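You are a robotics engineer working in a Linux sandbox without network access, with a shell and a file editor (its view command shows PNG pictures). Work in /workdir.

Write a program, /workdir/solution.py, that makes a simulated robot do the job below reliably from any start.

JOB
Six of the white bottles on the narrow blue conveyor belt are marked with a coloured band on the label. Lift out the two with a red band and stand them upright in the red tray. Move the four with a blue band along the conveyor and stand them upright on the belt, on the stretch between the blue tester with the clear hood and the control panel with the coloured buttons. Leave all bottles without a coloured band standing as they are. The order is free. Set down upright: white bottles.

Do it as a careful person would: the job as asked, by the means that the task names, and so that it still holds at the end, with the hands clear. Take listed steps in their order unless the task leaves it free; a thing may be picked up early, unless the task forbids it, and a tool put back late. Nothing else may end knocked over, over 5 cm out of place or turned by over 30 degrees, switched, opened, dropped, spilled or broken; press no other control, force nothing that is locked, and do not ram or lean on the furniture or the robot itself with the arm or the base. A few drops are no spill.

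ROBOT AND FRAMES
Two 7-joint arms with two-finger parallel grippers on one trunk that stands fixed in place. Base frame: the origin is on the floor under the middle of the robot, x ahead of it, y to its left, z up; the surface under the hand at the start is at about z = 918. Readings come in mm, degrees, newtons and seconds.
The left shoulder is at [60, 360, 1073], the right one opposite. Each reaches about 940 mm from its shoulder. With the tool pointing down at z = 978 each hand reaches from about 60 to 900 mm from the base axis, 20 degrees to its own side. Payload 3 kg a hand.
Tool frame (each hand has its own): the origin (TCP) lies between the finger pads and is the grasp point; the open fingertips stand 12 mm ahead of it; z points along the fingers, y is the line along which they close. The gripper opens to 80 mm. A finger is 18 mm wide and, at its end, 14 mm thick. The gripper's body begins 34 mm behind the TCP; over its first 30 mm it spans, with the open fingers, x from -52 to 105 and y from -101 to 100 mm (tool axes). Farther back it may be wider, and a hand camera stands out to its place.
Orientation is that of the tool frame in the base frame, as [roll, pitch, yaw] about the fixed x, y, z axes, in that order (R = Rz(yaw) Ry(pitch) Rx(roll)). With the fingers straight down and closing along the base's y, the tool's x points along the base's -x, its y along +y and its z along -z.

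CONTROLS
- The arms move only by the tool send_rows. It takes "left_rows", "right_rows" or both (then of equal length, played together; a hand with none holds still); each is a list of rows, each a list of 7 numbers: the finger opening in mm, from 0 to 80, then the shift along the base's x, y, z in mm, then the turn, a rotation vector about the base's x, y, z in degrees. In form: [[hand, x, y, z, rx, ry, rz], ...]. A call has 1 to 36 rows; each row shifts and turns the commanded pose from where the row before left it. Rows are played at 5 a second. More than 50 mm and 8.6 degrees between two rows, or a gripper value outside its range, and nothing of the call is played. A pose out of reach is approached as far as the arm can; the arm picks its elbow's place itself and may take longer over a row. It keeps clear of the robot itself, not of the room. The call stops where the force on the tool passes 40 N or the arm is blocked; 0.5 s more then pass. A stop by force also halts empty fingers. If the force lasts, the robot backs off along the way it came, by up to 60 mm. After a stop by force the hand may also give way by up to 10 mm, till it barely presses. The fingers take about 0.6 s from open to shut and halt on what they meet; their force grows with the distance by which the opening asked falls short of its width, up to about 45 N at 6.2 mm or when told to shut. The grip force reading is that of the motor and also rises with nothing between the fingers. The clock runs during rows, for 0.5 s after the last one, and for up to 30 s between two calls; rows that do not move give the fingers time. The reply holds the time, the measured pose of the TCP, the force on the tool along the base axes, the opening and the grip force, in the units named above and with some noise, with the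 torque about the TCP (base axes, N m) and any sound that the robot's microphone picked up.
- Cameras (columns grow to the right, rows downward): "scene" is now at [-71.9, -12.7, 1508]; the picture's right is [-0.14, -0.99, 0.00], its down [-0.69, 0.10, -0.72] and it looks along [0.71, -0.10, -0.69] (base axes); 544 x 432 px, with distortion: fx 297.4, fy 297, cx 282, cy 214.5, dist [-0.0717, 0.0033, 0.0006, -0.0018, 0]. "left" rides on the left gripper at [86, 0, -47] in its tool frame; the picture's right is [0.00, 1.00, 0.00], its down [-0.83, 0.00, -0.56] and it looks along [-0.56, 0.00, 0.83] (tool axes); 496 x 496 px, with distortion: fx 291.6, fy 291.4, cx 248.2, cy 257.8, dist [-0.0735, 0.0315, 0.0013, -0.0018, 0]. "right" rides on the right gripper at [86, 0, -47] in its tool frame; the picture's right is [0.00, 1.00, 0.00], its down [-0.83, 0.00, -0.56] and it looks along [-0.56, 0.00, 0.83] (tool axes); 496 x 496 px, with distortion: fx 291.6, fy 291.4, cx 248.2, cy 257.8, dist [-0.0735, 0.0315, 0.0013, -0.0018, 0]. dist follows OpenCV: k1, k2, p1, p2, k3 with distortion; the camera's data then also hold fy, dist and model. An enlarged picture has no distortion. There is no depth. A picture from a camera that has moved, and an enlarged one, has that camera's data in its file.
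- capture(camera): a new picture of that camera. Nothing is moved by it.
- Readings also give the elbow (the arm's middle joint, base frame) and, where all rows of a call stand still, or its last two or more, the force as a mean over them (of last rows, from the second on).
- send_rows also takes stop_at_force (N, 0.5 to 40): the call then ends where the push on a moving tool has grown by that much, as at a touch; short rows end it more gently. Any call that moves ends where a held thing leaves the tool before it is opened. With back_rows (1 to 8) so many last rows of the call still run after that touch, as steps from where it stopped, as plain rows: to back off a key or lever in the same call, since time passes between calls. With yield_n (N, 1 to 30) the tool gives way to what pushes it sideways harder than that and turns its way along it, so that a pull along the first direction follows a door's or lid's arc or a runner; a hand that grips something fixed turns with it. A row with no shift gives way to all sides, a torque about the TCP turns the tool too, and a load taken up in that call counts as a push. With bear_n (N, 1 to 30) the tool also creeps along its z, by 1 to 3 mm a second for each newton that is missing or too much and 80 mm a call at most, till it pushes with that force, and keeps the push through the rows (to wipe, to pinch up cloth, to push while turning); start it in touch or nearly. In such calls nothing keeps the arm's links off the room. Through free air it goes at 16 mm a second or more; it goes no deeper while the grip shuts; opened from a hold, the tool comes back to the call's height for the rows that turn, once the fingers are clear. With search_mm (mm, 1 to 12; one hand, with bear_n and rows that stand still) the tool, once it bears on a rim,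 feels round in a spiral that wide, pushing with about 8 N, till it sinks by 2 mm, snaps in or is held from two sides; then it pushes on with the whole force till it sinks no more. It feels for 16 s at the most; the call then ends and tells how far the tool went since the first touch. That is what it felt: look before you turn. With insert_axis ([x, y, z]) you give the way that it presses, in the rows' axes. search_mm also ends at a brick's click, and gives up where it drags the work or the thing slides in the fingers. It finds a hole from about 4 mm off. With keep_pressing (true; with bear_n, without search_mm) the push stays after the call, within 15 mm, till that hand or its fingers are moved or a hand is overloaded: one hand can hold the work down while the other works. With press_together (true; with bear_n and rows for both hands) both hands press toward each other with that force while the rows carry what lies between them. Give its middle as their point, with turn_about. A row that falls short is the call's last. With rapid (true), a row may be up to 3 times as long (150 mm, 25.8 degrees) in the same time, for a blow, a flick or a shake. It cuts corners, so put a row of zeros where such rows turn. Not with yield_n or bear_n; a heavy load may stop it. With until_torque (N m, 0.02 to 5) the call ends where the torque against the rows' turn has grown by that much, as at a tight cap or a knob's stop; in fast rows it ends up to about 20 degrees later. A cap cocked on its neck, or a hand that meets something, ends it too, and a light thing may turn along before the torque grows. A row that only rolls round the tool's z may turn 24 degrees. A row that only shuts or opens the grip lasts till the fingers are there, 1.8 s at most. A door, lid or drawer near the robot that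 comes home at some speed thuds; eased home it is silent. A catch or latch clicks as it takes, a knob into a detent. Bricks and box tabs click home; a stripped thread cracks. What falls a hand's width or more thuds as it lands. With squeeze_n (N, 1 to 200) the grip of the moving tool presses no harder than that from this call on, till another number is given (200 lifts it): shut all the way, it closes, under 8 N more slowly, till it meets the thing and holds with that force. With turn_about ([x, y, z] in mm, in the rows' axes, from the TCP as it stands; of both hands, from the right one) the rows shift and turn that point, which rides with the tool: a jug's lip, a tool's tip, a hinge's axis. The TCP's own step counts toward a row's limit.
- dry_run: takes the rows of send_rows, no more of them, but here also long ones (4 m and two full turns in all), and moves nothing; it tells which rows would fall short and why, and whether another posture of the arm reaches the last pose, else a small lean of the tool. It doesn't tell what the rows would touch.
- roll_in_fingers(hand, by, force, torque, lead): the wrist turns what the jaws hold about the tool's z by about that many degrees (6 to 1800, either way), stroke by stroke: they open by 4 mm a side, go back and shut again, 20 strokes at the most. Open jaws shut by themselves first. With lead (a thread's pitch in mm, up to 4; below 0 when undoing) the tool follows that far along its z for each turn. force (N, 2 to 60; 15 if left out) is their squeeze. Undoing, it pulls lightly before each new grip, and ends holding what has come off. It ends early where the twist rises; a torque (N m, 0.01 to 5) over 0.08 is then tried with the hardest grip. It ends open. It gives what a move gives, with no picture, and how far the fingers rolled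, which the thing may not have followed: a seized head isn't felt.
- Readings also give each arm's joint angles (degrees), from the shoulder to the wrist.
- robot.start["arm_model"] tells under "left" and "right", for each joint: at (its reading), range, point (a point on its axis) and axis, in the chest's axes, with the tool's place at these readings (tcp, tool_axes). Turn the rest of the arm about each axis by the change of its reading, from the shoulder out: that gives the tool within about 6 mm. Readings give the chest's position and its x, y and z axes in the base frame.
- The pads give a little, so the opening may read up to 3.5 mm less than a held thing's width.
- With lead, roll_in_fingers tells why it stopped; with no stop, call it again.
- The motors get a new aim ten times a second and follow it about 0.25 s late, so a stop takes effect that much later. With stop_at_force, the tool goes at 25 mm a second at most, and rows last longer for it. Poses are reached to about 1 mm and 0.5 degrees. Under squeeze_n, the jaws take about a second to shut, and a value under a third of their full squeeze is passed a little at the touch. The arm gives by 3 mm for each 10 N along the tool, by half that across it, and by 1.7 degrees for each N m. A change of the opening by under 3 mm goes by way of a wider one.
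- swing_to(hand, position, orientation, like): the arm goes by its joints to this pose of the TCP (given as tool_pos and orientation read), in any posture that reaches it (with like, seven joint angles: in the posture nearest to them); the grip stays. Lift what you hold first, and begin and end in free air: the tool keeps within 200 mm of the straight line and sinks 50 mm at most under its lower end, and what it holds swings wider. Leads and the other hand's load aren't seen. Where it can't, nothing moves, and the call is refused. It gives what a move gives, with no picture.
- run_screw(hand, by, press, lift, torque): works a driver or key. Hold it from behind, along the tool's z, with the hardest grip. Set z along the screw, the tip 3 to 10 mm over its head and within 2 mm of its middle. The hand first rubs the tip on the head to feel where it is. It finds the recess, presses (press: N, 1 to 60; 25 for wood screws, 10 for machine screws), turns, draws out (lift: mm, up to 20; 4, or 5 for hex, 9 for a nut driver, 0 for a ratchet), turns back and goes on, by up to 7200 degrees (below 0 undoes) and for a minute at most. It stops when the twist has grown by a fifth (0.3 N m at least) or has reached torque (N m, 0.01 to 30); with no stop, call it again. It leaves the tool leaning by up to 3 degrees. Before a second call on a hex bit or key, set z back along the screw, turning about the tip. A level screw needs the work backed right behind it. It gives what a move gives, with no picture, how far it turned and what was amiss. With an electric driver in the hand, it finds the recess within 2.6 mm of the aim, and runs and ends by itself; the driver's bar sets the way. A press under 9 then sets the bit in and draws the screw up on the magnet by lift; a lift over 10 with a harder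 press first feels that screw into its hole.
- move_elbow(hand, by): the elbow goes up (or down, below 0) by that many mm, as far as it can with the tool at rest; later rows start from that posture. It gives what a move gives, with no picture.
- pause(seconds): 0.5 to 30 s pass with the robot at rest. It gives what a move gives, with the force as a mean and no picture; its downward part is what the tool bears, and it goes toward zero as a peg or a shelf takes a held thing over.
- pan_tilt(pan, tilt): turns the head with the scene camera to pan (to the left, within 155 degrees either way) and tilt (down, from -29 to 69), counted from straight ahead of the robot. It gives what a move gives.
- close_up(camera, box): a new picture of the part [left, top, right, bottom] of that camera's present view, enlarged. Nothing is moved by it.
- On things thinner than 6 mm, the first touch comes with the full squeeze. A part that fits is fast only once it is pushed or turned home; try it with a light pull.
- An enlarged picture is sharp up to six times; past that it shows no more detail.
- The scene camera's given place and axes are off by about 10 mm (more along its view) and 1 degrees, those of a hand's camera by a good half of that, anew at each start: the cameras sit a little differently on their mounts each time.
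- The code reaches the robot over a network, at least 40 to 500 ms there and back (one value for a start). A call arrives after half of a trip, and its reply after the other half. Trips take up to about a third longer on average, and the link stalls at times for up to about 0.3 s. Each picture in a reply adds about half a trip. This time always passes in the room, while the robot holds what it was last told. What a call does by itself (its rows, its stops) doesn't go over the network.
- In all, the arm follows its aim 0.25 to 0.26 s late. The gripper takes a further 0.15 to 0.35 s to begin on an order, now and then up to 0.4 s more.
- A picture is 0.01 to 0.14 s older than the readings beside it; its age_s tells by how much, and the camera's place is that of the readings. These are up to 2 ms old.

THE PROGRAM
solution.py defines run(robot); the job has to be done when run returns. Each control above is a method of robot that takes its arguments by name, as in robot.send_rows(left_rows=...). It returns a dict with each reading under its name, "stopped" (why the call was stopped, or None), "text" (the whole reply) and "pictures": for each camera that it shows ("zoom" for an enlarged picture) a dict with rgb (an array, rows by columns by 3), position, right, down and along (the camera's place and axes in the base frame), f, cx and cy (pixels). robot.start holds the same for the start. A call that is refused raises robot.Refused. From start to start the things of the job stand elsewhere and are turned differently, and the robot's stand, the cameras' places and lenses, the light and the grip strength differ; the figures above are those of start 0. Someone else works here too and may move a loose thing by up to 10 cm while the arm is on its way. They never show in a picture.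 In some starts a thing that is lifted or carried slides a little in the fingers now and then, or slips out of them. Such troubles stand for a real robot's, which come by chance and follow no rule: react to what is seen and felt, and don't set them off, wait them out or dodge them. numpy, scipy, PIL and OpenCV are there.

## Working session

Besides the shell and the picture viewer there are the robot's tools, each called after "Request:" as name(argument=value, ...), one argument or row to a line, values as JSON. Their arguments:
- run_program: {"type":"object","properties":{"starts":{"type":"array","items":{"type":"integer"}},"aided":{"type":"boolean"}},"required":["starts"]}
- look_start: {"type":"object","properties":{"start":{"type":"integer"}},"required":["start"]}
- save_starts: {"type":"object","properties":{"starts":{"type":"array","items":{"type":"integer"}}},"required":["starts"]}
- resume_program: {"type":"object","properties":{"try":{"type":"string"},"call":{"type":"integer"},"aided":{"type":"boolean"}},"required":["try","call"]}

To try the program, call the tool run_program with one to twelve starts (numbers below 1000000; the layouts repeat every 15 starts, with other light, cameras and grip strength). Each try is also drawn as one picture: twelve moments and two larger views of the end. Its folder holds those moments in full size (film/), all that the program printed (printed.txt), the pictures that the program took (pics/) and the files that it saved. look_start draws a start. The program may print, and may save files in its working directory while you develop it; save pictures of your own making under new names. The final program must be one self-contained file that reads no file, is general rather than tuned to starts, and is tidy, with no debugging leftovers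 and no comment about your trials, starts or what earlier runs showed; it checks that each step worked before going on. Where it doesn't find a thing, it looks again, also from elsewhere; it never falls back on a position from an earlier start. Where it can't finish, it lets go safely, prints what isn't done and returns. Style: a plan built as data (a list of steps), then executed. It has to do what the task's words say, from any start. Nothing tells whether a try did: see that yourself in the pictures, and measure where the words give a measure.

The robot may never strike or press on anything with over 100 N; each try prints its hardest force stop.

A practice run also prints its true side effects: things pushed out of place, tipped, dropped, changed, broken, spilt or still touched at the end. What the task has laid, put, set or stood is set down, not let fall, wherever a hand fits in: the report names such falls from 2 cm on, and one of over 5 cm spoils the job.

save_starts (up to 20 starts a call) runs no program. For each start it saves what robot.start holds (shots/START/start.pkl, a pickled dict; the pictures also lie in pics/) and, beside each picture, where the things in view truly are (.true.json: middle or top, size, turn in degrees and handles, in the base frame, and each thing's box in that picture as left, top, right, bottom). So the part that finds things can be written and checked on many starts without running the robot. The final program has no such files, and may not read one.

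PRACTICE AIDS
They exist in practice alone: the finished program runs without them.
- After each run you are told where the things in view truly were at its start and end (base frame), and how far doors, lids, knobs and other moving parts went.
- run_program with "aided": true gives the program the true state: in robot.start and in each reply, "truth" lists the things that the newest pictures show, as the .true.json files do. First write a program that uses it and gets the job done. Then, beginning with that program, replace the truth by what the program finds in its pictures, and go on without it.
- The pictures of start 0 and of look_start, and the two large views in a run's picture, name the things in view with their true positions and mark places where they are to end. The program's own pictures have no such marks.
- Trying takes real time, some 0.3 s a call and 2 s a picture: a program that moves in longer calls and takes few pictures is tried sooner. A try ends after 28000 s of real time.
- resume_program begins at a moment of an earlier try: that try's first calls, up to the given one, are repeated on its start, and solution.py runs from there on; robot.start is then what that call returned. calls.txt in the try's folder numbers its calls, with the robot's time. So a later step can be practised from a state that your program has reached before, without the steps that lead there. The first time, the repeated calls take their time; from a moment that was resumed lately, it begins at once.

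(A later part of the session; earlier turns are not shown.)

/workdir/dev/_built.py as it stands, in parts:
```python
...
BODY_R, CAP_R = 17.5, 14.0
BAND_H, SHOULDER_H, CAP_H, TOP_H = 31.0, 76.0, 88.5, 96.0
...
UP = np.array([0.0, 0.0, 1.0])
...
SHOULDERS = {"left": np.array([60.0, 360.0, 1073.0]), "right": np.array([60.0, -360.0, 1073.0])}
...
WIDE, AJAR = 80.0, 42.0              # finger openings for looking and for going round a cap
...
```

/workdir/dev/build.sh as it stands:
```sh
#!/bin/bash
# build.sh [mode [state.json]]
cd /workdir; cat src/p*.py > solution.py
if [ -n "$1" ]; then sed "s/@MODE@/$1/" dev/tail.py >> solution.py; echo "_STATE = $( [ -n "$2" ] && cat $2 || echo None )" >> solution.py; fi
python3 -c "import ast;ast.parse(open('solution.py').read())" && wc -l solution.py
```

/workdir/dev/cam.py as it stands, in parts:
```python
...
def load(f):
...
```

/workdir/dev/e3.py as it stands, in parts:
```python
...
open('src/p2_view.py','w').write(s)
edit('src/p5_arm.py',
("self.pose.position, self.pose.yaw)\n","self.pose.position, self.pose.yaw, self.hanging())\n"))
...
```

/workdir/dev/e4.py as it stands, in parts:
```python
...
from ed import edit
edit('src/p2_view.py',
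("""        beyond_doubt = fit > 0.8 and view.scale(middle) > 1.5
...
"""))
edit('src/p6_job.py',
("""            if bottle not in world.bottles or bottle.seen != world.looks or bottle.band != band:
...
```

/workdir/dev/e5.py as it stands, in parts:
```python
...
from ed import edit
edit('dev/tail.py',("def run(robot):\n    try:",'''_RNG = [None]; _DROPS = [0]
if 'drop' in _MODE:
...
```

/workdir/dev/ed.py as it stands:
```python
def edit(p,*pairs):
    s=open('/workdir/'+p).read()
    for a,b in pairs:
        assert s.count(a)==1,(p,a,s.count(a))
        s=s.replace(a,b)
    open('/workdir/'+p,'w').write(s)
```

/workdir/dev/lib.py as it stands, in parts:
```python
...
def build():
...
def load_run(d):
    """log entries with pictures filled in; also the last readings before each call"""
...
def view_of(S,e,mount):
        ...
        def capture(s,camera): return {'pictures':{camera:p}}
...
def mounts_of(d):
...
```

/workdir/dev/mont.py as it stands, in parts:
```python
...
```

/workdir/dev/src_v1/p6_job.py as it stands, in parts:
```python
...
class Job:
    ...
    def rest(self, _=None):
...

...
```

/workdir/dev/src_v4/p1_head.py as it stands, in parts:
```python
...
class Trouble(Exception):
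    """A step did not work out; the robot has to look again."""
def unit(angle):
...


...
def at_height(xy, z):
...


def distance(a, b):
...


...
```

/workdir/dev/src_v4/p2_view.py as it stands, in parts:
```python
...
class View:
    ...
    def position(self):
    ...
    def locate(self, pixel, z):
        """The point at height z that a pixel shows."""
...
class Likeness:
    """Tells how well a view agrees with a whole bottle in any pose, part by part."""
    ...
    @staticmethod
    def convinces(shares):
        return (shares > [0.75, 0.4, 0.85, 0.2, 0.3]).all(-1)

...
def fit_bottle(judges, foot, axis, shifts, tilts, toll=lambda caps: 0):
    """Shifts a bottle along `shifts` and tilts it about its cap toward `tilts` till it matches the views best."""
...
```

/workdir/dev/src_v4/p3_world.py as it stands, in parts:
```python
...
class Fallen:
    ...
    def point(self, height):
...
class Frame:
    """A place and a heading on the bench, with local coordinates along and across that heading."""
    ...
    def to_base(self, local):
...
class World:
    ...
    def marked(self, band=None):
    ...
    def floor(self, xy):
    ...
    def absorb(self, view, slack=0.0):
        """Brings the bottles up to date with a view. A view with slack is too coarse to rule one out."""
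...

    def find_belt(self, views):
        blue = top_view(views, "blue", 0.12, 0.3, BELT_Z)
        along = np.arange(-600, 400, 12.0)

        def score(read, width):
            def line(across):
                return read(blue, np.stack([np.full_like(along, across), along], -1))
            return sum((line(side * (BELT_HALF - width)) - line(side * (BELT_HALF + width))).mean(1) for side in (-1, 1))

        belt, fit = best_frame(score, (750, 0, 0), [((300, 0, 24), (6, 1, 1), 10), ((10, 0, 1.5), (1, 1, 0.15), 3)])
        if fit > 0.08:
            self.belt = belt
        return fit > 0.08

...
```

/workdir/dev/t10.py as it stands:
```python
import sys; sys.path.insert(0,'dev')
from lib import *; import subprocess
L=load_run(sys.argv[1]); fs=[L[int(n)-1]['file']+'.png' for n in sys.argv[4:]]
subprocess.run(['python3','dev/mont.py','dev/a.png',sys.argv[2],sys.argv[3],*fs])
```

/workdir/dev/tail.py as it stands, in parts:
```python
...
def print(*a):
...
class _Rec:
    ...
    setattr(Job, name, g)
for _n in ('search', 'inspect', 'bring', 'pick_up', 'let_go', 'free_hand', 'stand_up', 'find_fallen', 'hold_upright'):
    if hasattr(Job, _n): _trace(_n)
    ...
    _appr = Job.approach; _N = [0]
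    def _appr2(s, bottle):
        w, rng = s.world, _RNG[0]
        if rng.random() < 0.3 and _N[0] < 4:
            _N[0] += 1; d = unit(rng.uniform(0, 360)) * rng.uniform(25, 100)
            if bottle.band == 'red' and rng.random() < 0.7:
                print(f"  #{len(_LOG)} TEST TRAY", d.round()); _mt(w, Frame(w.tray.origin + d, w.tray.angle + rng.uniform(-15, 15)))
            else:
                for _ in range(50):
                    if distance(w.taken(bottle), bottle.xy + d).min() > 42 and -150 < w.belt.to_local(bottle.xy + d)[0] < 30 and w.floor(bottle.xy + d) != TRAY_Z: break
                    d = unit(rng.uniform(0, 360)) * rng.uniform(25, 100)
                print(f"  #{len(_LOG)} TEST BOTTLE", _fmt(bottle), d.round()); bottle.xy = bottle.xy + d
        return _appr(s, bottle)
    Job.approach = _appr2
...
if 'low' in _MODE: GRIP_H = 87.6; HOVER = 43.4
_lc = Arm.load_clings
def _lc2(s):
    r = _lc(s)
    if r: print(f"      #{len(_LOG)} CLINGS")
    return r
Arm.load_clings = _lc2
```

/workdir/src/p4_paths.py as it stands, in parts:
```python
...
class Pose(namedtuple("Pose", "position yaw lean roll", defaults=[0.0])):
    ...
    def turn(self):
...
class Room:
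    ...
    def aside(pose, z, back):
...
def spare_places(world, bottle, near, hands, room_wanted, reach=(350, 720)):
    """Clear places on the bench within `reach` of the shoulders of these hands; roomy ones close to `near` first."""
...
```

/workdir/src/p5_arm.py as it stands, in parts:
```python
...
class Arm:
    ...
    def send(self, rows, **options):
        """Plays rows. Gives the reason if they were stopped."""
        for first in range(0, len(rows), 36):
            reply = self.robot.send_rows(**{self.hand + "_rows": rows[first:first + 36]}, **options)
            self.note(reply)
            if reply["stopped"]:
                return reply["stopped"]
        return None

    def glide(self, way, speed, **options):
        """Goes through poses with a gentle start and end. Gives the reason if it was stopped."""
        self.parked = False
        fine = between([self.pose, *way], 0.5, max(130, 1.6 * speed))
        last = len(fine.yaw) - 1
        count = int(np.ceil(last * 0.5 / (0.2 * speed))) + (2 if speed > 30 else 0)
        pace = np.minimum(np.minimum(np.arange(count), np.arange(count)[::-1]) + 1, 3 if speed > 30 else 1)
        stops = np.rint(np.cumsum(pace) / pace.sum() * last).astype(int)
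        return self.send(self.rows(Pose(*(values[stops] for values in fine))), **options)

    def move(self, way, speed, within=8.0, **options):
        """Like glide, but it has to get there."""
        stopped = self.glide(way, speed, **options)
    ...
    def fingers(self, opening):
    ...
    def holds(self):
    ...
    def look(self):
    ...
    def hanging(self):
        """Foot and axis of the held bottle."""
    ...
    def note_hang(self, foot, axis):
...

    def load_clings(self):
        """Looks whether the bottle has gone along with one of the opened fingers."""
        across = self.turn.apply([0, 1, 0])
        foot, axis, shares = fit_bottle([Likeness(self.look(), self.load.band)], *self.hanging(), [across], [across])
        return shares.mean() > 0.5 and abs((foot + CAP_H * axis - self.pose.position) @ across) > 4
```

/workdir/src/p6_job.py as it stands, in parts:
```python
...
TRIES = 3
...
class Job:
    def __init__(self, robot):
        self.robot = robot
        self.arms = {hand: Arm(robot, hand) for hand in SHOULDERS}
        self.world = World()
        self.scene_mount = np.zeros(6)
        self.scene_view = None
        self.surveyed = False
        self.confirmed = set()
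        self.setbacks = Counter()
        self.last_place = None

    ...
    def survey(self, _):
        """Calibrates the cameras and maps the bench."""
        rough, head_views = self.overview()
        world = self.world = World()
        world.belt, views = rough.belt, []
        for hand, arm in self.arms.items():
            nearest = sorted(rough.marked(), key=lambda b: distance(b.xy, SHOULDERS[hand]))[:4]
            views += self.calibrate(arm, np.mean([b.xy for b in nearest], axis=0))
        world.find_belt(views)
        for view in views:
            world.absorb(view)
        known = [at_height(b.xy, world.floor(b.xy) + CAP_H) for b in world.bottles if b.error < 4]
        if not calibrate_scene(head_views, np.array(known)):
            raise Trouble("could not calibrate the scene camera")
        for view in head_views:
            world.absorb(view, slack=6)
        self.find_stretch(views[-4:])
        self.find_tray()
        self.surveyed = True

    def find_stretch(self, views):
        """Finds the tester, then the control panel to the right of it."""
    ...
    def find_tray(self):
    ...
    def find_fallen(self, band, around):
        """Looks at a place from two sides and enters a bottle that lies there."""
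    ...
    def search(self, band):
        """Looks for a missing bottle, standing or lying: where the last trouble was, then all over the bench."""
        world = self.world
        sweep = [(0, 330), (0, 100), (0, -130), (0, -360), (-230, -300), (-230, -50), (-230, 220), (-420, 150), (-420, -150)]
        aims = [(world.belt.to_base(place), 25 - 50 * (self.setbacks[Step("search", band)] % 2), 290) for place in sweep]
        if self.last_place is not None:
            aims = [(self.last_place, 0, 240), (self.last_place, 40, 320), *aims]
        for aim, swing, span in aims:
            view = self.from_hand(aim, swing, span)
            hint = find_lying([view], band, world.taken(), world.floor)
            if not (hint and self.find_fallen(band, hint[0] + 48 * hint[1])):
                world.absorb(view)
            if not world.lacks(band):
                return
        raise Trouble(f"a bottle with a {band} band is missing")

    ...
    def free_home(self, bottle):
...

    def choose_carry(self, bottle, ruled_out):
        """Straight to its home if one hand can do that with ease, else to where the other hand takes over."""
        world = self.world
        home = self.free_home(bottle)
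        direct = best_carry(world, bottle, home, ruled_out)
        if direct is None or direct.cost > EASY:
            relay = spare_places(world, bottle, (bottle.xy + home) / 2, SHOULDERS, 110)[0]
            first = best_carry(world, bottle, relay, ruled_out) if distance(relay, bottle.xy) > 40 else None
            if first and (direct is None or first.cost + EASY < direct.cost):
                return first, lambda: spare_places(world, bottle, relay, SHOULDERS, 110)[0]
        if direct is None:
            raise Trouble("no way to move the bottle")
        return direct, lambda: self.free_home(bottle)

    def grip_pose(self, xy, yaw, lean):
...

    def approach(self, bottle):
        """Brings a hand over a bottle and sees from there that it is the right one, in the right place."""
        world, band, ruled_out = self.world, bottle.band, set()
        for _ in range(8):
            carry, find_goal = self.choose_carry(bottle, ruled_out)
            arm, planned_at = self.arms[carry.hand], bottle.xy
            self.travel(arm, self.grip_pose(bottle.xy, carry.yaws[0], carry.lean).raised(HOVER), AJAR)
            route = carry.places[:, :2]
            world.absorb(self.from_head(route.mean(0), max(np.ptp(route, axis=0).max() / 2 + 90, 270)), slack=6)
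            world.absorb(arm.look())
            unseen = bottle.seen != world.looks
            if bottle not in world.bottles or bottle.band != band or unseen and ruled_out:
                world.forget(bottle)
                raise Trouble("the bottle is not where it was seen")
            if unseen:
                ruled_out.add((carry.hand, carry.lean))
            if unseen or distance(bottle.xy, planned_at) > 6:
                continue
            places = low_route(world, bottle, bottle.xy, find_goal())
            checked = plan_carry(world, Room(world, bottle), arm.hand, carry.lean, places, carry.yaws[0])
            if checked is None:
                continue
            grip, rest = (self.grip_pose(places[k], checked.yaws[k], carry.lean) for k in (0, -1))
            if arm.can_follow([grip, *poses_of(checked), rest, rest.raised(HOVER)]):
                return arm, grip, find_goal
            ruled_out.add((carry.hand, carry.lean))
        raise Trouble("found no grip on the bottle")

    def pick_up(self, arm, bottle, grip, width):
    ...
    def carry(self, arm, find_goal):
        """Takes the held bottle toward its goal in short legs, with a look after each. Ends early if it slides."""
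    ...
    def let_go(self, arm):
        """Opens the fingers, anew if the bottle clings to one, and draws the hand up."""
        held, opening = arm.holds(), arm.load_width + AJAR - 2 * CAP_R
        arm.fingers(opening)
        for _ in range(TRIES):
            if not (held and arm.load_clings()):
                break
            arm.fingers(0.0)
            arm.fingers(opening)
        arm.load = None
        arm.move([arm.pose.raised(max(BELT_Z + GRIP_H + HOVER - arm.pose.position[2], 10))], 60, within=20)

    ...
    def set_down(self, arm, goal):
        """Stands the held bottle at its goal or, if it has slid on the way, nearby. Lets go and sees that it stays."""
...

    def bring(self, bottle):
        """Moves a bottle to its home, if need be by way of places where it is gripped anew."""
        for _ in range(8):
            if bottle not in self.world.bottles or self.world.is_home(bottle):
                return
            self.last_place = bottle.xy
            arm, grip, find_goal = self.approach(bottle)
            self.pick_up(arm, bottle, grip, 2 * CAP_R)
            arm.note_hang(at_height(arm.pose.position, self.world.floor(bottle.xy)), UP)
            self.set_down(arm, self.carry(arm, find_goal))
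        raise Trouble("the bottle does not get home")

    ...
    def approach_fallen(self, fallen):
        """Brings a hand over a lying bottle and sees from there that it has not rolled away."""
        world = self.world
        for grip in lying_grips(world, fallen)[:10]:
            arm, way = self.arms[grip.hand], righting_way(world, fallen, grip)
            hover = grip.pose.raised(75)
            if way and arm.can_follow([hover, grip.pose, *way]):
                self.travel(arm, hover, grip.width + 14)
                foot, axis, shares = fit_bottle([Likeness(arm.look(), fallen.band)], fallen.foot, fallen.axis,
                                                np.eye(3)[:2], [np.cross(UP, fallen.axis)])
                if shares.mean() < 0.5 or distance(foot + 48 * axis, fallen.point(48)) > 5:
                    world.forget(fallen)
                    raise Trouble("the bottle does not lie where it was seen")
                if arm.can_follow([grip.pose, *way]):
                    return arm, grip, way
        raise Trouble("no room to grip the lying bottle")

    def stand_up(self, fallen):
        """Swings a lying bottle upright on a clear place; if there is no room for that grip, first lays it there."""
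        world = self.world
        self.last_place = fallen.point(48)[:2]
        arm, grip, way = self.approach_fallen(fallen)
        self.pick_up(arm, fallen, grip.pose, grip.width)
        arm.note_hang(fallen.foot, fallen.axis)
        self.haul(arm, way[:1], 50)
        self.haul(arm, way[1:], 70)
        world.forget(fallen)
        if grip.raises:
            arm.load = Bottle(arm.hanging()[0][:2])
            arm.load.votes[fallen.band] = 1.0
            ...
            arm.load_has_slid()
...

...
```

```bash
cd /workdir; cat > /tmp/e.py <<'EOF'
import sys; sys.path.insert(0,'dev')
from ed import edit
edit('src/p5_arm.py',("""    def load_clings(self):
        \"\"\"Looks whether the bottle has gone along with one of the opened fingers.\"\"\"
        across = self.turn.apply([0, 1, 0])
        foot, axis, shares = fit_bottle([Likeness(self.look(), self.load.band)], *self.hanging(), [across], [across])
        return shares.mean() > 0.5 and abs((foot + CAP_H * axis - self.pose.position) @ across) > 4
""","""    def load_offset(self):
        \"\"\"Looks how far the cap is from the middle between the opened fingers.\"\"\"
        across = at_height(unit(self.pose.yaw + 90), 0.0)
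        foot, axis, shares = fit_bottle([Likeness(self.look(), self.load.band)], *self.hanging(), [across], [across])
        return (foot + CAP_H * axis - self.pose.position) @ across if shares.mean() > 0.5 else 0.0
"""))
edit('src/p6_job.py',
("""        \"\"\"Opens the fingers, anew if the bottle clings to one, and draws the hand up.\"\"\"
        held, opening = arm.holds(), arm.load_width + AJAR - 2 * CAP_R
        arm.fingers(opening)
        for _ in range(TRIES):
            if not (held and arm.load_clings()):
                break
            arm.fingers(0.0)
            arm.fingers(opening)
""","""        \"\"\"Opens the fingers and draws the hand up. A cap that clings to one finger is wiped off first.\"\"\"
        held = arm.holds()
        arm.fingers(arm.load_width + AJAR - 2 * CAP_R)
        for _ in range(TRIES if held else 0):
            pose, offset = arm.pose, arm.load_offset()
            if abs(offset) < 4:
                break
            wipe = Frame(pose.position[:2], pose.yaw).to_base([[5.5, 0], [-5.5, 0], [0, 0], [0, offset]])
            arm.move([pose._replace(position=place) for place in at_height(wipe, pose.position[2])], 10)
"""),
# strays
("""            if not (hint and self.find_fallen(band, hint[0] + 48 * hint[1])):
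                world.absorb(view)
""","""            if not (hint and self.find_fallen(band, hint[0] + 48 * hint[1])):
                world.absorb(view)
                world.recognise_tilted(view, band, self.unmarked)
"""),
("""        self.find_tray()
        self.surveyed = True
""","""        self.find_tray()
        self.unmarked = [bottle for bottle in world.bottles if bottle.band == "plain"]
        self.surveyed = True
"""),
("""        self.surveyed = False
""","""        self.surveyed = False
        self.unmarked = []
"""),
# making room
("""    def choose_carry(self, bottle, ruled_out):
        \"\"\"Straight to its home if one hand can do that with ease, else to where the other hand takes over.\"\"\"
        world = self.world
        home = self.free_home(bottle)
""","""    def choose_carry(self, bottle, find_home, ruled_out):
        \"\"\"Straight to its home if one hand can do that with ease, else to where the other hand takes over.\"\"\"
        world = self.world
        home = find_home()
"""),
("""        return direct, lambda: self.free_home(bottle)
""","""        return direct, find_home
"""),
("""    def approach(self, bottle):
""","""    def approach(self, bottle, find_home):
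"""),
("self.choose_carry(bottle, ruled_out)","self.choose_carry(bottle, find_home, ruled_out)"),
("""    def bring(self, bottle):
""","""    def move_once(self, bottle, find_home):
        self.last_place = bottle.xy
        arm, grip, find_goal = self.approach(bottle, find_home)
        self.pick_up(arm, bottle, grip, 2 * CAP_R)
        arm.note_hang(at_height(arm.pose.position, self.world.floor(bottle.xy)), UP)
        self.set_down(arm, self.carry(arm, find_goal))

    def bring(self, bottle):
"""),
("""            self.last_place = bottle.xy
            arm, grip, find_goal = self.approach(bottle)
            self.pick_up(arm, bottle, grip, 2 * CAP_R)
            arm.note_hang(at_height(arm.pose.position, self.world.floor(bottle.xy)), UP)
            self.set_down(arm, self.carry(arm, find_goal))
        raise""","""            self.move_once(bottle, lambda: self.free_home(bottle))
        raise"""),
("""        raise Trouble("no room to grip the lying bottle")

""","""        return None

    def make_room(self, fallen):
        \"\"\"Takes the banded bottle that stands next to a lying one aside.\"\"\"
        world, middle = self.world, fallen.point(48)[:2]
        near = [bottle for bottle in world.marked() if distance(bottle.xy, middle) < 140]
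        if not near:
            raise Trouble("no room to grip the lying bottle")
        bottle = min(near, key=lambda b: distance(b.xy, middle))
        hand = min(SHOULDERS, key=lambda hand: distance(SHOULDERS[hand], middle))
        self.move_once(bottle, lambda: next(place for place in spare_places(world, bottle, middle, [hand], 100)
                                            if distance(place, middle) > 170))

"""),
("""        self.last_place = fallen.point(48)[:2]
        arm, grip, way = self.approach_fallen(fallen)
""","""        self.last_place = fallen.point(48)[:2]
        reached = self.approach_fallen(fallen)
        if not reached:
            self.make_room(fallen)
            return
        arm, grip, way = reached
"""),
("""and sees from there that it has not rolled away.\"\"\"""","""and sees from there that it has not rolled away. None without room.\"\"\""""),
)
edit('src/p3_world.py',("""    def find_belt(self, views):
""","""    def recognise_tilted(self, view, band, unmarked):
        \"\"\"A bottle that stands askew hides its band from read_band, so new bottles are matched as a whole.\"\"\"
        judge = Likeness(view, band)
        for bottle in self.bottles:
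            if bottle.seen == self.looks and bottle.band == "plain" and bottle not in unmarked:
                shares = fit_bottle([judge], at_height(bottle.xy, self.floor(bottle.xy)), UP, [], np.eye(3)[:2])[2]
                if Likeness.convinces(shares[0]):
                    bottle.votes[band] = 20.0

    def find_belt(self, views):
"""))
edit('dev/tail.py',("""_lc = Arm.load_clings
def _lc2(s):
    r = _lc(s)
    if r: print(f"      #{len(_LOG)} CLINGS")
    return r
Arm.load_clings = _lc2
""","""_lc = Arm.load_offset
def _lc2(s):
    r = _lc(s)
    if abs(r) > 3: print(f"      #{len(_LOG)} CLINGS {r:.1f}")
    return r
Arm.load_offset = _lc2
"""),("def _appr2(s, bottle):","def _appr2(s, bottle, fh):"),("return _appr(s, bottle)","return _appr(s, bottle, fh)"),
("'find_fallen', 'hold_upright')","'find_fallen', 'hold_upright', 'make_room')"))
EOF
python3 /tmp/e.py
cat > dev/t26.py <<'EOF'
# tilted recognition: every cap in hand views, judged for both bands, against the truth
import sys; sys.path.insert(0,'dev')
from lib import *; S=build()
from collections import Counter
C=Counter()
for d in sys.argv[1:]:
    L=load_run(d); M=mounts_of(d); held={}
    for n,e in enumerate(L,1):
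        h=e['args'].get('camera')
        if e['name']!='capture' or h=='scene' or e['last'][h+'_grip_width']<70: continue
        v=view_of(S,e,M[h]); T=[t for t in e['reply']['truth'] if t['name'] in('sample bottle','reject bottle')]
        J={b:S.Likeness(v,b) for b in('red','blue')}
        for c in v.caps:
            m=v.locate(c.pixel,1008.5); near=[t for t in T if S.distance(t['centre'],m)<22]
            true='plain' if not near else 'red' if near[0]['name'][0]=='r' else 'blue'
            for b,j in J.items():
                f,a,sh=S.fit_bottle([j],S.at_height(m,920),S.UP,[],np.eye(3)[:2]); ok=bool(S.Likeness.convinces(sh[0]))
                C[true,b,ok]+=1
                if ok and true!=b or near and near[0]['tilt']>2 and b==true: print(d,n,m,true,b,ok,sh,a)
print(sorted(C.items()))
EOF
time python3 dev/t26.py runs/018_start76 runs/018_start80 runs/018_start78 runs/017_start6[1-6]
```

```text
runs/018_start76 53 [ 726.92 -288.44 1008.5 ] blue blue False [[0.87 0.34 0.9  0.49 0.46]] [-0.1  -0.01  0.99]
runs/018_start76 55 [ 726.94 -289.85 1008.5 ] blue blue False [[0.81 0.38 0.94 0.34 0.35]] [-0.1  -0.05  0.99]
runs/018_start76 65 [ 727.06 -289.82 1008.5 ] blue blue True [[0.83 0.43 0.94 0.39 0.36]] [-0.09 -0.04  1.  ]
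runs/018_start76 67 [ 725.21 -287.59 1008.5 ] blue blue True [[0.87 0.46 0.94 0.46 0.43]] [-0.14  0.    0.99]
runs/018_start76 80 [ 726.61 -288.76 1008.5 ] blue blue False [[0.87 0.34 0.9  0.47 0.47]] [-0.1  -0.01  0.99]
runs/018_start76 82 [ 727.03 -289.77 1008.5 ] blue blue False [[0.82 0.38 0.94 0.32 0.35]] [-0.1  -0.05  0.99]
runs/018_start76 87 [ 729.48 -284.21 1008.5 ] blue blue False [[0.99 0.13 0.88 0.52 0.5 ]] [ 0.36 -0.51  0.78]
runs/018_start76 90 [ 727.38 -286.16 1008.5 ] blue blue True [[0.82 0.51 0.93 0.48 0.39]] [-0.09  0.05  0.99]
runs/018_start76 96 [ 724.6  -287.96 1008.5 ] blue blue True [[0.86 0.5  0.93 0.47 0.4 ]] [-0.14  0.    0.99]
runs/018_start80 55 [ 719.27 -397.17 1008.5 ] blue blue False [[0.86 0.3  0.91 0.46 0.44]] [-0.1   0.01  0.99]
runs/018_start80 57 [ 720.01 -399.57 1008.5 ] blue blue True [[0.84 0.41 0.91 0.39 0.37]] [-0.07 -0.05  1.  ]
runs/018_start80 73 [ 720.43 -397.19 1008.5 ] blue blue False [[0.91 0.12 0.93 0.39 0.4 ]] [-0.08 -0.02  1.  ]
runs/018_start80 75 [ 719.82 -396.75 1008.5 ] blue blue True [[0.86 0.57 0.92 0.68 0.48]] [-0.09  0.    1.  ]
runs/018_start80 88 [ 719.64 -396.92 1008.5 ] blue blue False [[0.88 0.28 0.92 0.45 0.45]] [-0.1  0.   1. ]
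runs/018_start80 91 [ 719.92 -400.02 1008.5 ] blue blue False [[0.84 0.38 0.92 0.39 0.36]] [-0.06 -0.05  1.  ]
runs/018_start80 111 [ 719.86 -396.3  1008.5 ] blue blue True [[0.87 0.55 0.9  0.6  0.51]] [-0.08  0.02  1.  ]
[(('blue', 'blue', False), 197), (('blue', 'blue', True), 168), (('blue', 'red', False), 365), (('plain', 'blue', False), 343), (('plain', 'red', False), 343), (('red', 'blue', False), 181), (('red', 'red', False), 128), (('red', 'red', True), 53)]
real	0m44.185s
user	0m41.768s
sys	0m1.709s
```

```bash
cd /workdir; cat > dev/t26.py <<'EOF'
# tilted recognition: every cap in hand views, judged for both bands, against the truth
import sys; sys.path.insert(0,'dev')
from lib import *; S=build()
from collections import defaultdict
C=defaultdict(list)
for d in sys.argv[1:]:
    L=load_run(d); M=mounts_of(d); held={}
    for n,e in enumerate(L,1):
        h=e['args'].get('camera')
        if e['name']!='capture' or h=='scene' or e['last'][h+'_grip_width']<70: continue
        v=view_of(S,e,M[h]); T=[t for t in e['reply']['truth'] if t['name'] in('sample bottle','reject bottle')]
        J={b:S.Likeness(v,b) for b in('red','blue')}
        for c in v.caps:
            m=v.locate(c.pixel,1008.5); near=[t for t in T if S.distance(t['centre'],m)<22]
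            true='plain' if not near else 'red' if near[0]['name'][0]=='r' else 'blue'
            for b,j in J.items():
                f,a,sh=S.fit_bottle([j],S.at_height(m,920),S.UP,[],np.eye(3)[:2]); sh=sh[0]
                if (sh>[.75,-1,.85,.2,.3]).all():
                    C[true,b].append(sh[1])
                    if true!=b and sh[1]>0.12: print(d,n,m,true,b,sh,a)
for k,v in sorted(C.items()): print(k,len(v),np.percentile(v,[0,5,25,50,95,100]))
EOF
time python3 dev/t26.py runs/018_start* runs/017_start* runs/016_start*
```

```text
runs/018_start73 14 [ 770.06  230.06 1008.5 ] red blue [0.8  0.13 0.92 0.71 0.69] [-0.05  0.06  1.  ]
runs/018_start76 27 [ 770.34  137.16 1008.5 ] plain blue [0.92 0.14 0.87 0.79 0.63] [-0.12 -0.32  0.94]
runs/017_start67 22 [ 772.86  321.47 1008.5 ] plain blue [0.89 0.14 0.86 0.33 0.56] [-0.05 -0.42  0.9 ]
runs/016_start53 19 [ 766.81  317.62 1008.5 ] plain blue [0.94 0.15 0.89 0.59 0.65] [-0.11 -0.31  0.94]
('blue', 'blue') 597 [0.   0.36 0.46 0.53 0.73 0.8 ]
('blue', 'red') 850 [0.   0.   0.   0.   0.   0.11]
('plain', 'blue') 413 [0.   0.   0.   0.   0.02 0.15]
('plain', 'red') 624 [0.   0.   0.   0.   0.   0.02]
('red', 'blue') 368 [0.   0.   0.   0.   0.05 0.13]
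('red', 'red') 398 [0.   0.14 0.25 0.35 0.59 0.68]
real	1m49.513s
user	1m44.251s
sys	0m3.537s
```

```bash
cd /workdir; cat > /tmp/e.py <<'EOF'
import sys; sys.path.insert(0,'dev')
from ed import edit
edit('src/p2_view.py',("""    def convinces(shares):
        return (shares > [0.75, 0.4, 0.85, 0.2, 0.3]).all(-1)""","""    def convinces(shares, least_band=0.4):
        return (shares > [0.75, least_band, 0.85, 0.2, 0.3]).all(-1)"""))
edit('src/p3_world.py',("""                shares = fit_bottle([judge], at_height(bottle.xy, self.floor(bottle.xy)), UP, [], np.eye(3)[:2])[2]
                if Likeness.convinces(shares[0]):
""","""                _, axis, shares = fit_bottle([judge], at_height(bottle.xy, self.floor(bottle.xy)), UP, [], np.eye(3)[:2])
                if axis[2] > 0.98 and Likeness.convinces(shares[0], 0.27):
"""))
EOF
python3 /tmp/e.py; dev/build.sh low
```

```text
1773 solution.py
```

Request:
run_program(
  starts=[81,83],
  aided=true,
)

```text
start 81: the program ran to its end; ended at 520 s after 316 calls; force stops 0; side effects: reject bottle tipped; reject bottle was dropped, not set down; picture: runs/023_start81/film.png
truly, at the start (base frame, mm): reject bottle middle [770.0, 178.0, 966.0], turned 90.0 degrees; red reject tray top [610.0, -197.0, 921.0], turned -73.0 degrees; reject bottle middle [711.0, -31.0, 964.0], turned -135.0 degrees; sample bottle middle [771.0, -59.0, 966.0], turned -104.0 degrees; belt's infeed stretch top [770.0, -330.0, 920.0], turned 0.0 degrees; sample bottle middle [770.0, 43.0, 966.0], turned -90.0 degrees; sample bottle middle [770.0, 133.0, 966.0], turned 180.0 degrees; sample bottle middle [770.0, 268.0, 966.0], turned 0.0 degrees; gold cap middle [546.0, 321.0, 1011.0], turned -89.0 degrees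; gold cap middle [604.0, 318.0, 1011.0], turned -96.0 degrees; gold cap middle [547.0, 401.0, 1011.0], turned -103.0 degrees; white bottle middle [546.0, 321.0, 968.0], turned -89.0 degrees; gold cap middle [665.0, 318.0, 1011.0], turned -113.0 degrees; white bottle middle [604.0, 318.0, 968.0], turned -96.0 degrees; gold cap middle [605.0, 402.0, 1011.0], turned -70.0 degrees; red reject tray middle [610.0, -197.0, 935.0], turned -73.0 degrees
truly, at the end (base frame, mm): reject bottle middle [672.0, 360.0, 950.0], turned -142.0 degrees; red reject tray top [610.0, -197.0, 921.0], turned -73.0 degrees; reject bottle middle [599.0, -150.0, 968.0], turned -136.0 degrees; sample bottle middle [769.0, -445.0, 966.0], turned -111.0 degrees; belt's infeed stretch top [770.0, -330.0, 920.0], turned 0.0 degrees; sample bottle middle [769.0, -359.0, 966.0], turned -90.0 degrees; sample bottle middle [768.0, -292.0, 966.0], turned -172.0 degrees; sample bottle middle [769.0, -219.0, 966.0], turned 45.0 degrees; gold cap middle [546.0, 478.0, 1011.0], turned -87.0 degrees; start button middle [557.0, -565.0, 982.0], slid to -0.0 (shut 0.0, open 4.0); gold cap middle [547.0, 401.0, 1011.0], turned -103.0 degrees; stop button middle [557.0, -630.0, 982.0], slid to -0.0 (shut 0.0, open 4.0); white bottle middle [546.0, 478.0, 968.0], turned -87.0 degrees; gold cap middle [604.0, 482.0, 1011.0], turned -112.0 degrees; jog button middle [557.0, -695.0, 982.0], slid to -0.0 (shut 0.0, open 4.0); white bottle middle [547.0, 401.0, 968.0], turned -103.0 degrees
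truly, parts that move: start button slides from 0 (shut) to 4 (open) mm: -0 at the start, -0 to -0 on the way, -0 at the end; stop button slides from 0 (shut) to 4 (open) mm: -0 at the start, -0 to -0 on the way, -0 at the end; jog button slides from 0 (shut) to 4 (open) mm: -0 at the start, -0 to -0 on the way, -0 at the end; test button slides from 0 (shut) to 4 (open) mm: -0 at the start, -0 to -0 on the way, -0 at the end; speed dial turns from 0 (shut) to 90 (open) degrees: 45 at the start, 45 to 45 on the way, 45 at the end; stop gate turns from 0 (shut) to 90 (open) degrees: 0 at the start, 0 to 0 on the way, 0 at the end; direction switch turns from 0 (shut) to 90 (open) degrees: 0 at the start, 0 to 0 on the way, 0 at the end; tester hood turns from 0 (shut) to 95 (open) degrees: -0 at the start, -0 to -0 on the way, -0 at the end
      #53 CLINGS 6.5
      #81 CLINGS -7.0
      #131 CLINGS 6.0
      #156 CLINGS 8.5
      #158 CLINGS -4.5
      #215 CLINGS 8.5
      #217 CLINGS 8.5
      #219 CLINGS 8.5
bring: the bottle does not stand where it was set
  #222 t=347.2 search red
      #229 heard: thud, thud
search: a bottle with a red band is missing
  #249 t=402.8 search red
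  #257 t=425.8 find_fallen red [674.0, 360.0, 936.0]
  #261 t=431.4 stand_up fallen red mid=[672.7, 361.2, 949.9] head=20 up=0.27
  #261 t=431.4 make_room fallen red mid=[672.7, 361.2, 949.9] head=20 up=0.27
      #280 CLINGS 8.0
      #282 CLINGS 3.5
  #284 t=464.7 stand_up fallen red mid=[672.7, 361.2, 949.9] head=20 up=0.27
  #284 t=464.7 make_room fallen red mid=[672.7, 361.2, 949.9] head=20 up=0.27
stand_up: no room to grip the lying bottle
  #311 t=505.7 stand_up fallen red mid=[672.7, 361.2, 949.9] head=20 up=0.27
  #311 t=505.7 make_room fallen red mid=[672.7, 361.2, 949.9] head=20 up=0.27
stand_up: no room to grip the lying bottle
  #311 t=505.7 stand_up fallen red mid=[672.7, 361.2, 949.9] head=20 up=0.27
  #311 t=505.7 make_room fallen red mid=[672.7, 361.2, 949.9] head=20 up=0.27
stand_up: no room to grip the lying bottle
not done: 1 of 2 bottles with a red band were set in place, and that is not confirmed
END 316

start 83: the program ran to its end; ended at 482 s after 302 calls; force stops 0; side effects: none; picture: runs/023_start83/film.png
truly, at the start (base frame, mm): reject bottle middle [770.0, 278.0, 966.0], turned 90.0 degrees; red reject tray top [437.0, 98.0, 921.0], turned -13.0 degrees; reject bottle middle [709.0, 29.0, 964.0], turned 97.0 degrees; sample bottle middle [831.0, 125.0, 964.0], turned 111.0 degrees; belt's infeed stretch top [770.0, -230.0, 920.0], turned 0.0 degrees; sample bottle middle [770.0, 143.0, 966.0], turned -90.0 degrees; sample bottle middle [770.0, 233.0, 966.0], turned 180.0 degrees; sample bottle middle [770.0, 368.0, 966.0], turned 0.0 degrees; gold cap middle [604.0, 418.0, 1011.0], turned -96.0 degrees; gold cap middle [709.0, 29.0, 1007.0], turned 97.0 degrees; gold cap middle [546.0, 421.0, 1011.0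], turned -89.0 degrees; gold cap middle [665.0, 418.0, 1011.0], turned -113.0 degrees; gold cap middle [605.0, 502.0, 1011.0], turned -70.0 degrees; gold cap middle [547.0, 501.0, 1011.0], turned -103.0 degrees; gold cap middle [666.0, 500.0, 1011.0], turned -90.0 degrees; white bottle middle [604.0, 418.0, 968.0], turned -96.0 degrees
truly, at the end (base frame, mm): reject bottle middle [490.0, 87.0, 968.0], turned 82.0 degrees; reject bottle middle [402.0, 107.0, 968.0], turned 97.0 degrees; sample bottle middle [771.0, -265.0, 966.0], turned 113.0 degrees; belt's infeed stretch top [770.0, -230.0, 920.0], turned 0.0 degrees; sample bottle middle [771.0, -338.0, 966.0], turned -90.0 degrees; sample bottle middle [766.0, -197.0, 966.0], turned -171.0 degrees; sample bottle middle [770.0, -125.0, 966.0], turned 45.0 degrees; gold cap middle [546.0, 578.0, 1011.0], turned -87.0 degrees; gold cap middle [547.0, 501.0, 1011.0], turned -103.0 degrees; gold cap middle [546.0, 421.0, 1011.0], turned -89.0 degrees; stop button middle [557.0, -530.0, 982.0], slid to -0.0 (shut 0.0, open 4.0); jog button middle [557.0, -595.0, 982.0], slid to -0.0 (shut 0.0, open 4.0); start button middle [557.0, -465.0, 982.0], slid to -0.0 (shut 0.0, open 4.0); white bottle middle [546.0, 578.0, 968.0], turned -87.0 degrees; white bottle middle [547.0, 501.0, 968.0], turned -103.0 degrees; gold cap middle [604.0, 582.0, 1011.0], turned -112.0 degrees
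truly, parts that move: stop button slides from 0 (shut) to 4 (open) mm: -0 at the start, -0 to -0 on the way, -0 at the end; jog button slides from 0 (shut) to 4 (open) mm: -0 at the start, -0 to -0 on the way, -0 at the end; start button slides from 0 (shut) to 4 (open) mm: -0 at the start, -0 to -0 on the way, -0 at the end; test button slides from 0 (shut) to 4 (open) mm: -0 at the start, -0 to -0 on the way, -0 at the end; tester hood turns from 0 (shut) to 95 (open) degrees: -0 at the start, -0 to -0 on the way, -0 at the end; speed dial turns from 0 (shut) to 90 (open) degrees: 45 at the start, 45 to 45 on the way, 45 at the end; stop gate turns from 0 (shut) to 90 (open) degrees: 0 at the start, 0 to 0 on the way, 0 at the end; direction switch turns from 0 (shut) to 90 (open) degrees: 0 at the start, 0 to 0 on the way, 0 at the end
      #181 CLINGS -9.0
      #183 CLINGS 3.5
      #205 CLINGS -5.0
      #238 CLINGS 6.0
      #289 CLINGS -3.5
END 302
```

```bash
cd /workdir; python3 dev/t23.py runs/023_start81 196 200; python3 dev/t23.py runs/023_start81 210 224; python3 dev/t10.py runs/023_start81 3 1.0 215 217 219
```

```text
196 capture 221_left   | [769.0, -445.0, 966.0] tilt 0 z [920.0, 1013.0]
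197 dry_run 
198 left 4 t=312.3 [771.3, 179.3, 1033.4] o=[179.7, 0.3, 89.9] w=41.7 F=[0.1, 0.0, 0.9] 
199 left 6 t=314.1 [770.8, 178.9, 1007.4] o=[179.7, 0.0, 90.3] w=41.7 F=[-0.8, 0.1, -0.4] 
200 left 3 t=315.6 [771.2, 179.1, 1007.6] o=[-179.8, 0.0, 90.3] w=27.4 F=[0.1, -0.5, 0.6] 
210 left 9 t=328.3 [649.7, 30.8, 1017.3] o=[179.7, 0.0, 89.8] w=27.4 F=[0.3, -0.3, -0.9] 
211 capture 236_left   | [649.0, 30.0, 976.0] tilt 0 z [930.0, 1023.0]
212 capture 237_scene   | [649.0, 30.0, 977.0] tilt 0 z [930.0, 1023.0]
213 left 12 t=331.8 [649.8, 31.0, 1005.4] o=[179.6, 0.0, 89.9] w=27.4 F=[0.5, -0.5, 0.6] STOP
214 left 3 t=333.4 [649.8, 31.0, 1005.4] o=[179.6, 0.0, 89.9] w=42.5 F=[0.1, -0.3, 0.0] 
215 capture 240_left   | [656.0, 30.0, 965.0] tilt 2 z [918.0, 1012.0]
216 left 16 t=337.4 [658.1, 30.5, 1005.3] o=[179.7, 0.0, 89.8] w=42.5 F=[-0.4, -0.2, 0.4] 
217 capture 242_left   | [663.0, 29.0, 965.0] tilt 3 z [918.0, 1013.0]
218 left 16 t=341.4 [666.4, 31.0, 1005.5] o=[179.7, 0.0, 89.8] w=42.5 F=[0.1, 0.2, -0.3] 
219 capture 244_left   | [672.0, 30.0, 965.0] tilt 2 z [918.0, 1012.0]
220 left 16 t=345.4 [674.7, 30.8, 1005.4] o=[179.7, 0.0, 89.8] w=42.5 F=[0.4, -0.3, -1.0] 
221 left 6 t=347.2 [675.2, 30.1, 1050.2] o=[179.7, 0.0, 89.8] w=42.5 F=[0.3, 0.6, -0.6] 
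222 capture 248_left   | [681.0, 29.0, 1010.0] tilt 2 z [963.0, 1057.0]
223 left 12 t=350.5 [618.8, 48.5, 1150.4] o=[179.9, 0.1, 150.8] w=79.9 F=[0.0, -0.1, -1.4] 
224 capture 250_left   | [632.0, 70.0, 1110.0] tilt 1 z [1063.0, 1157.0]
```

View /workdir/dev/a.png

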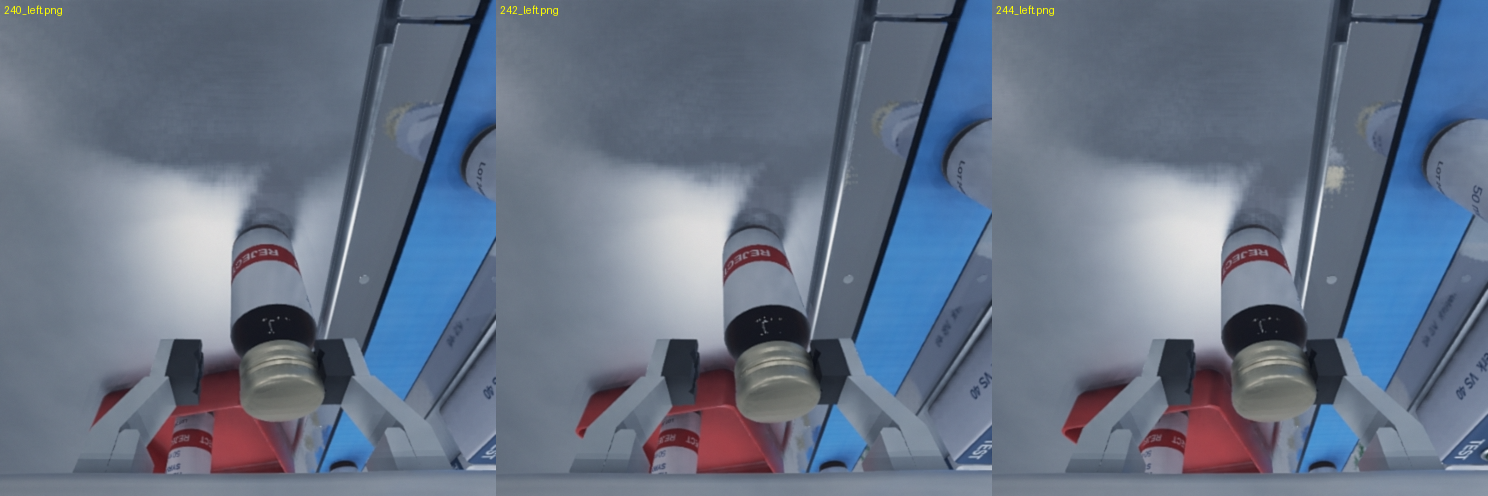

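```bash
cd /workdir; cat > solution.py <<'EOF'
import numpy as np
def run(robot):
    p0=np.array(robot.start['left_tool_pos']); last={}
    def go(rows,**k):
        r=robot.send_rows(left_rows=rows,**k); last.update(r); return r
    def off():
        r=robot.capture(camera='left'); p=np.array(last['left_tool_pos'])
        t=min((t for t in r['truth'] if t['name']=='reject bottle'),key=lambda t:np.linalg.norm(t['centre'][:2]-p[:2]))
        return (np.array(t['centre'])-p).round(1).tolist(),t['tilt']
    def home(w):
        p=np.array(last['left_tool_pos']); o=off()[0]
        d=np.array([0,o[1],p0[2]-p[2]]); go([[w,*(d/2),0,0,0]]*2)
    Z=[0]*6
    go([[42,*Z]]*2)
    def R(n,x=0,y=0,z=0,rx=0,ry=0,rz=0): return [[42,x,y,z,rx,ry,rz]]*n
    def wipe(): go(R(3,y=2)+R(6,y=-2)+R(3,y=2))
    def presswipe(): go(R(2,z=-1)+R(3,y=2)+R(6,y=-2)+R(3,y=2)+R(2,z=1))
    def lean(): go(R(3,rx=3)+R(6,rx=-3)+R(3,rx=3))
    def hang(): go(R(2,z=2)); robot.pause(seconds=8); go(R(2,z=-2))
    def leanwipe(): go(R(3,y=-2,rx=3)+R(6,y=2,rx=-3)+R(3,y=-2,rx=3))
    def wipelean(): go(R(3,y=2,rx=3)+R(6,y=-2,rx=-3)+R(3,y=2,rx=3))
    for rep in range(4):
        for f in (presswipe,lean,hang,leanwipe,wipelean,wipe):
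            for k in range(4):
                if rep or f is not presswipe or k: home(42); go([[0,*Z]]*3); go([[42,*Z]]*3)
                a=off()
                if abs(a[0][0])>4: break
            else:
                print(f.__name__,'no cling'); continue
            f(); s=np.sign(a[0][0])
            go(R(3,x=2*s)); c=off(); print(f.__name__,k,a,'->',c,'FREE' if abs(c[0][0])<3.5 else 'clings')
            if abs(c[0][0])>=3.5: go(R(3,x=-2*s))
EOF
```

```text
(no output)
```

Request:
resume_program(
  try="023_start81",
  call=214,
  aided=true,
)

```text
start 81: the program ran to its end; ended at 694 s after 348 calls; force stops 0; side effects: none; picture: runs/024_start81/film.png
truly, at the start (base frame, mm): reject bottle middle [770.0, 178.0, 966.0], turned 90.0 degrees; red reject tray top [610.0, -197.0, 921.0], turned -73.0 degrees; reject bottle middle [711.0, -31.0, 964.0], turned -135.0 degrees; sample bottle middle [771.0, -59.0, 966.0], turned -104.0 degrees; belt's infeed stretch top [770.0, -330.0, 920.0], turned 0.0 degrees; sample bottle middle [770.0, 43.0, 966.0], turned -90.0 degrees; sample bottle middle [770.0, 133.0, 966.0], turned 180.0 degrees; sample bottle middle [770.0, 268.0, 966.0], turned 0.0 degrees; gold cap middle [546.0, 321.0, 1011.0], turned -89.0 degrees; gold cap middle [604.0, 318.0, 1011.0], turned -96.0 degrees; gold cap middle [547.0, 401.0, 1011.0], turned -103.0 degrees; white bottle middle [546.0, 321.0, 968.0], turned -89.0 degrees; gold cap middle [665.0, 318.0, 1011.0], turned -113.0 degrees; white bottle middle [604.0, 318.0, 968.0], turned -96.0 degrees; gold cap middle [605.0, 402.0, 1011.0], turned -70.0 degrees; red reject tray middle [610.0, -197.0, 935.0], turned -73.0 degrees
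truly, at the end (base frame, mm): reject bottle middle [663.0, 9.0, 964.0], turned 90.0 degrees; red reject tray top [610.0, -197.0, 921.0], turned -73.0 degrees; reject bottle middle [599.0, -150.0, 968.0], turned -136.0 degrees; sample bottle middle [769.0, -445.0, 966.0], turned -111.0 degrees; belt's infeed stretch top [770.0, -330.0, 920.0], turned 0.0 degrees; sample bottle middle [769.0, -359.0, 966.0], turned -90.0 degrees; sample bottle middle [768.0, -292.0, 966.0], turned -172.0 degrees; sample bottle middle [770.0, 268.0, 966.0], turned 0.0 degrees; gold cap middle [663.0, 9.0, 1007.0], turned 90.0 degrees; gold cap middle [772.0, 87.0, 1009.0], turned -62.0 degrees; white bottle middle [772.0, 87.0, 966.0], turned -62.0 degrees; gold cap middle [599.0, -150.0, 1011.0], turned -136.0 degrees; red reject tray middle [610.0, -197.0, 935.0], turned -73.0 degrees; gold cap middle [772.0, 222.0, 1009.0], turned -63.0 degrees; white bottle middle [772.0, 222.0, 966.0], turned -63.0 degrees; test button middle [875.0, -133.0, 977.0], slid to -0.0 (shut 0.0, open 4.0)
truly, parts that move: start button slides from 0 (shut) to 4 (open) mm: -0 at the start, -0 to -0 on the way, -0 at the end; stop button slides from 0 (shut) to 4 (open) mm: -0 at the start, -0 to -0 on the way, -0 at the end; jog button slides from 0 (shut) to 4 (open) mm: -0 at the start, -0 to -0 on the way, -0 at the end; test button slides from 0 (shut) to 4 (open) mm: -0 at the start, -0 to -0 on the way, -0 at the end; speed dial turns from 0 (shut) to 90 (open) degrees: 45 at the start, 45 to 45 on the way, 45 at the end; stop gate turns from 0 (shut) to 90 (open) degrees: 0 at the start, 0 to 0 on the way, 0 at the end; direction switch turns from 0 (shut) to 90 (open) degrees: 0 at the start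, 0 to 0 on the way, 0 at the end; tester hood turns from 0 (shut) to 95 (open) degrees: -0 at the start, -0 to -0 on the way, -0 at the end
presswipe 0 ([6.1, -1.0, -40.3], 2) -> ([5.5, -0.9, -40.6], 2) clings
lean 0 ([5.6, -0.9, -40.5], 2) -> ([6.5, -0.6, -40.3], 2) clings
hang no cling
leanwipe 0 ([5.3, -0.6, -40.3], 2) -> ([5.0, -1.1, -40.4], 4) clings
wipelean 2 ([5.8, -1.0, -40.3], 2) -> ([5.5, -1.4, -40.4], 2) clings
wipe 1 ([6.0, -0.6, -40.4], 2) -> ([6.3, -1.5, -40.4], 2) clings
presswipe 3 ([5.3, -1.2, -40.5], 2) -> ([5.6, -0.8, -40.6], 2) clings
lean 0 ([5.2, -1.2, -40.2], 2) -> ([6.3, -1.4, -40.4], 2) clings
hang 3 ([7.7, -0.1, -40.7], 0) -> ([1.2, 0.8, -41.3], 0) FREE
leanwipe 0 ([-6.9, -0.3, -40.5], 0) -> ([-1.3, -0.7, -41.9], 0) FREE
wipelean 0 ([6.7, 0.7, -40.5], 1) -> ([1.2, -2.6, -40.9], 0) FREE
wipe 0 ([-8.6, -0.2, -40.9], 1) -> ([-0.1, 1.1, -41.1], 0) FREE
presswipe 0 ([6.4, 0.4, -40.7], 1) -> ([4.5, -0.1, -40.3], 4) clings
lean 0 ([5.5, 0.5, -40.4], 2) -> ([6.6, 0.1, -40.5], 1) clings
hang 0 ([6.6, 0.0, -40.4], 1) -> ([6.2, 0.5, -40.4], 1) clings
leanwipe 0 ([6.6, 0.1, -40.6], 1) -> ([7.2, -0.2, -40.5], 0) clings
wipelean no cling
wipe 3 ([7.1, -0.2, -40.3], 0) -> ([2.7, 1.1, -41.3], 0) FREE
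presswipe 2 ([-6.0, -0.3, -40.6], 2) -> ([-4.6, -0.3, -40.7], 4) clings
lean 0 ([-5.4, -0.1, -41.6], 0) -> ([0.7, -0.9, -41.3], 0) FREE
hang no cling
leanwipe no cling
wipelean 3 ([5.1, 0.1, -41.4], 0) -> ([-1.4, 0.4, -41.2], 0) FREE
wipe 2 ([7.6, -0.8, -40.3], 0) -> ([1.4, -1.5, -41.5], 0) FREE
```

```bash
cd /workdir; cat > /tmp/e.py <<'EOF'
import sys; sys.path.insert(0,'dev')
from ed import edit
edit('src/p6_job.py',
("""        held = arm.holds()
        arm.fingers(arm.load_width + AJAR - 2 * CAP_R)
        for _ in range(TRIES if held else 0):
            pose, offset = arm.pose, arm.load_offset()
            if abs(offset) < 4:
                break
            wipe = Frame(pose.position[:2], pose.yaw).to_base([[5.5, 0], [-5.5, 0], [0, 0], [0, offset]])
            arm.move([pose._replace(position=place) for place in at_height(wipe, pose.position[2])], 10)
""","""        held, rest = arm.holds(), arm.pose
        arm.fingers(arm.load_width + AJAR - 2 * CAP_R)
        for _ in range(8 if held else 0):
            offset = arm.load_offset()
            if abs(offset) < 4:
                break
            wipe = np.array([[0, 0, 0], [5.5, 0, 0], [-5.5, 0, 0], [0, 0, 0], [0, offset, 4]])
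            shifts = Rotation.from_euler("z", rest.yaw, degrees=True).apply(wipe)
            arm.move([rest._replace(position=rest.position + shift) for shift in shifts], 10)
"""))
EOF
python3 /tmp/e.py; dev/build.sh shift
```

```text
1774 solution.py
```

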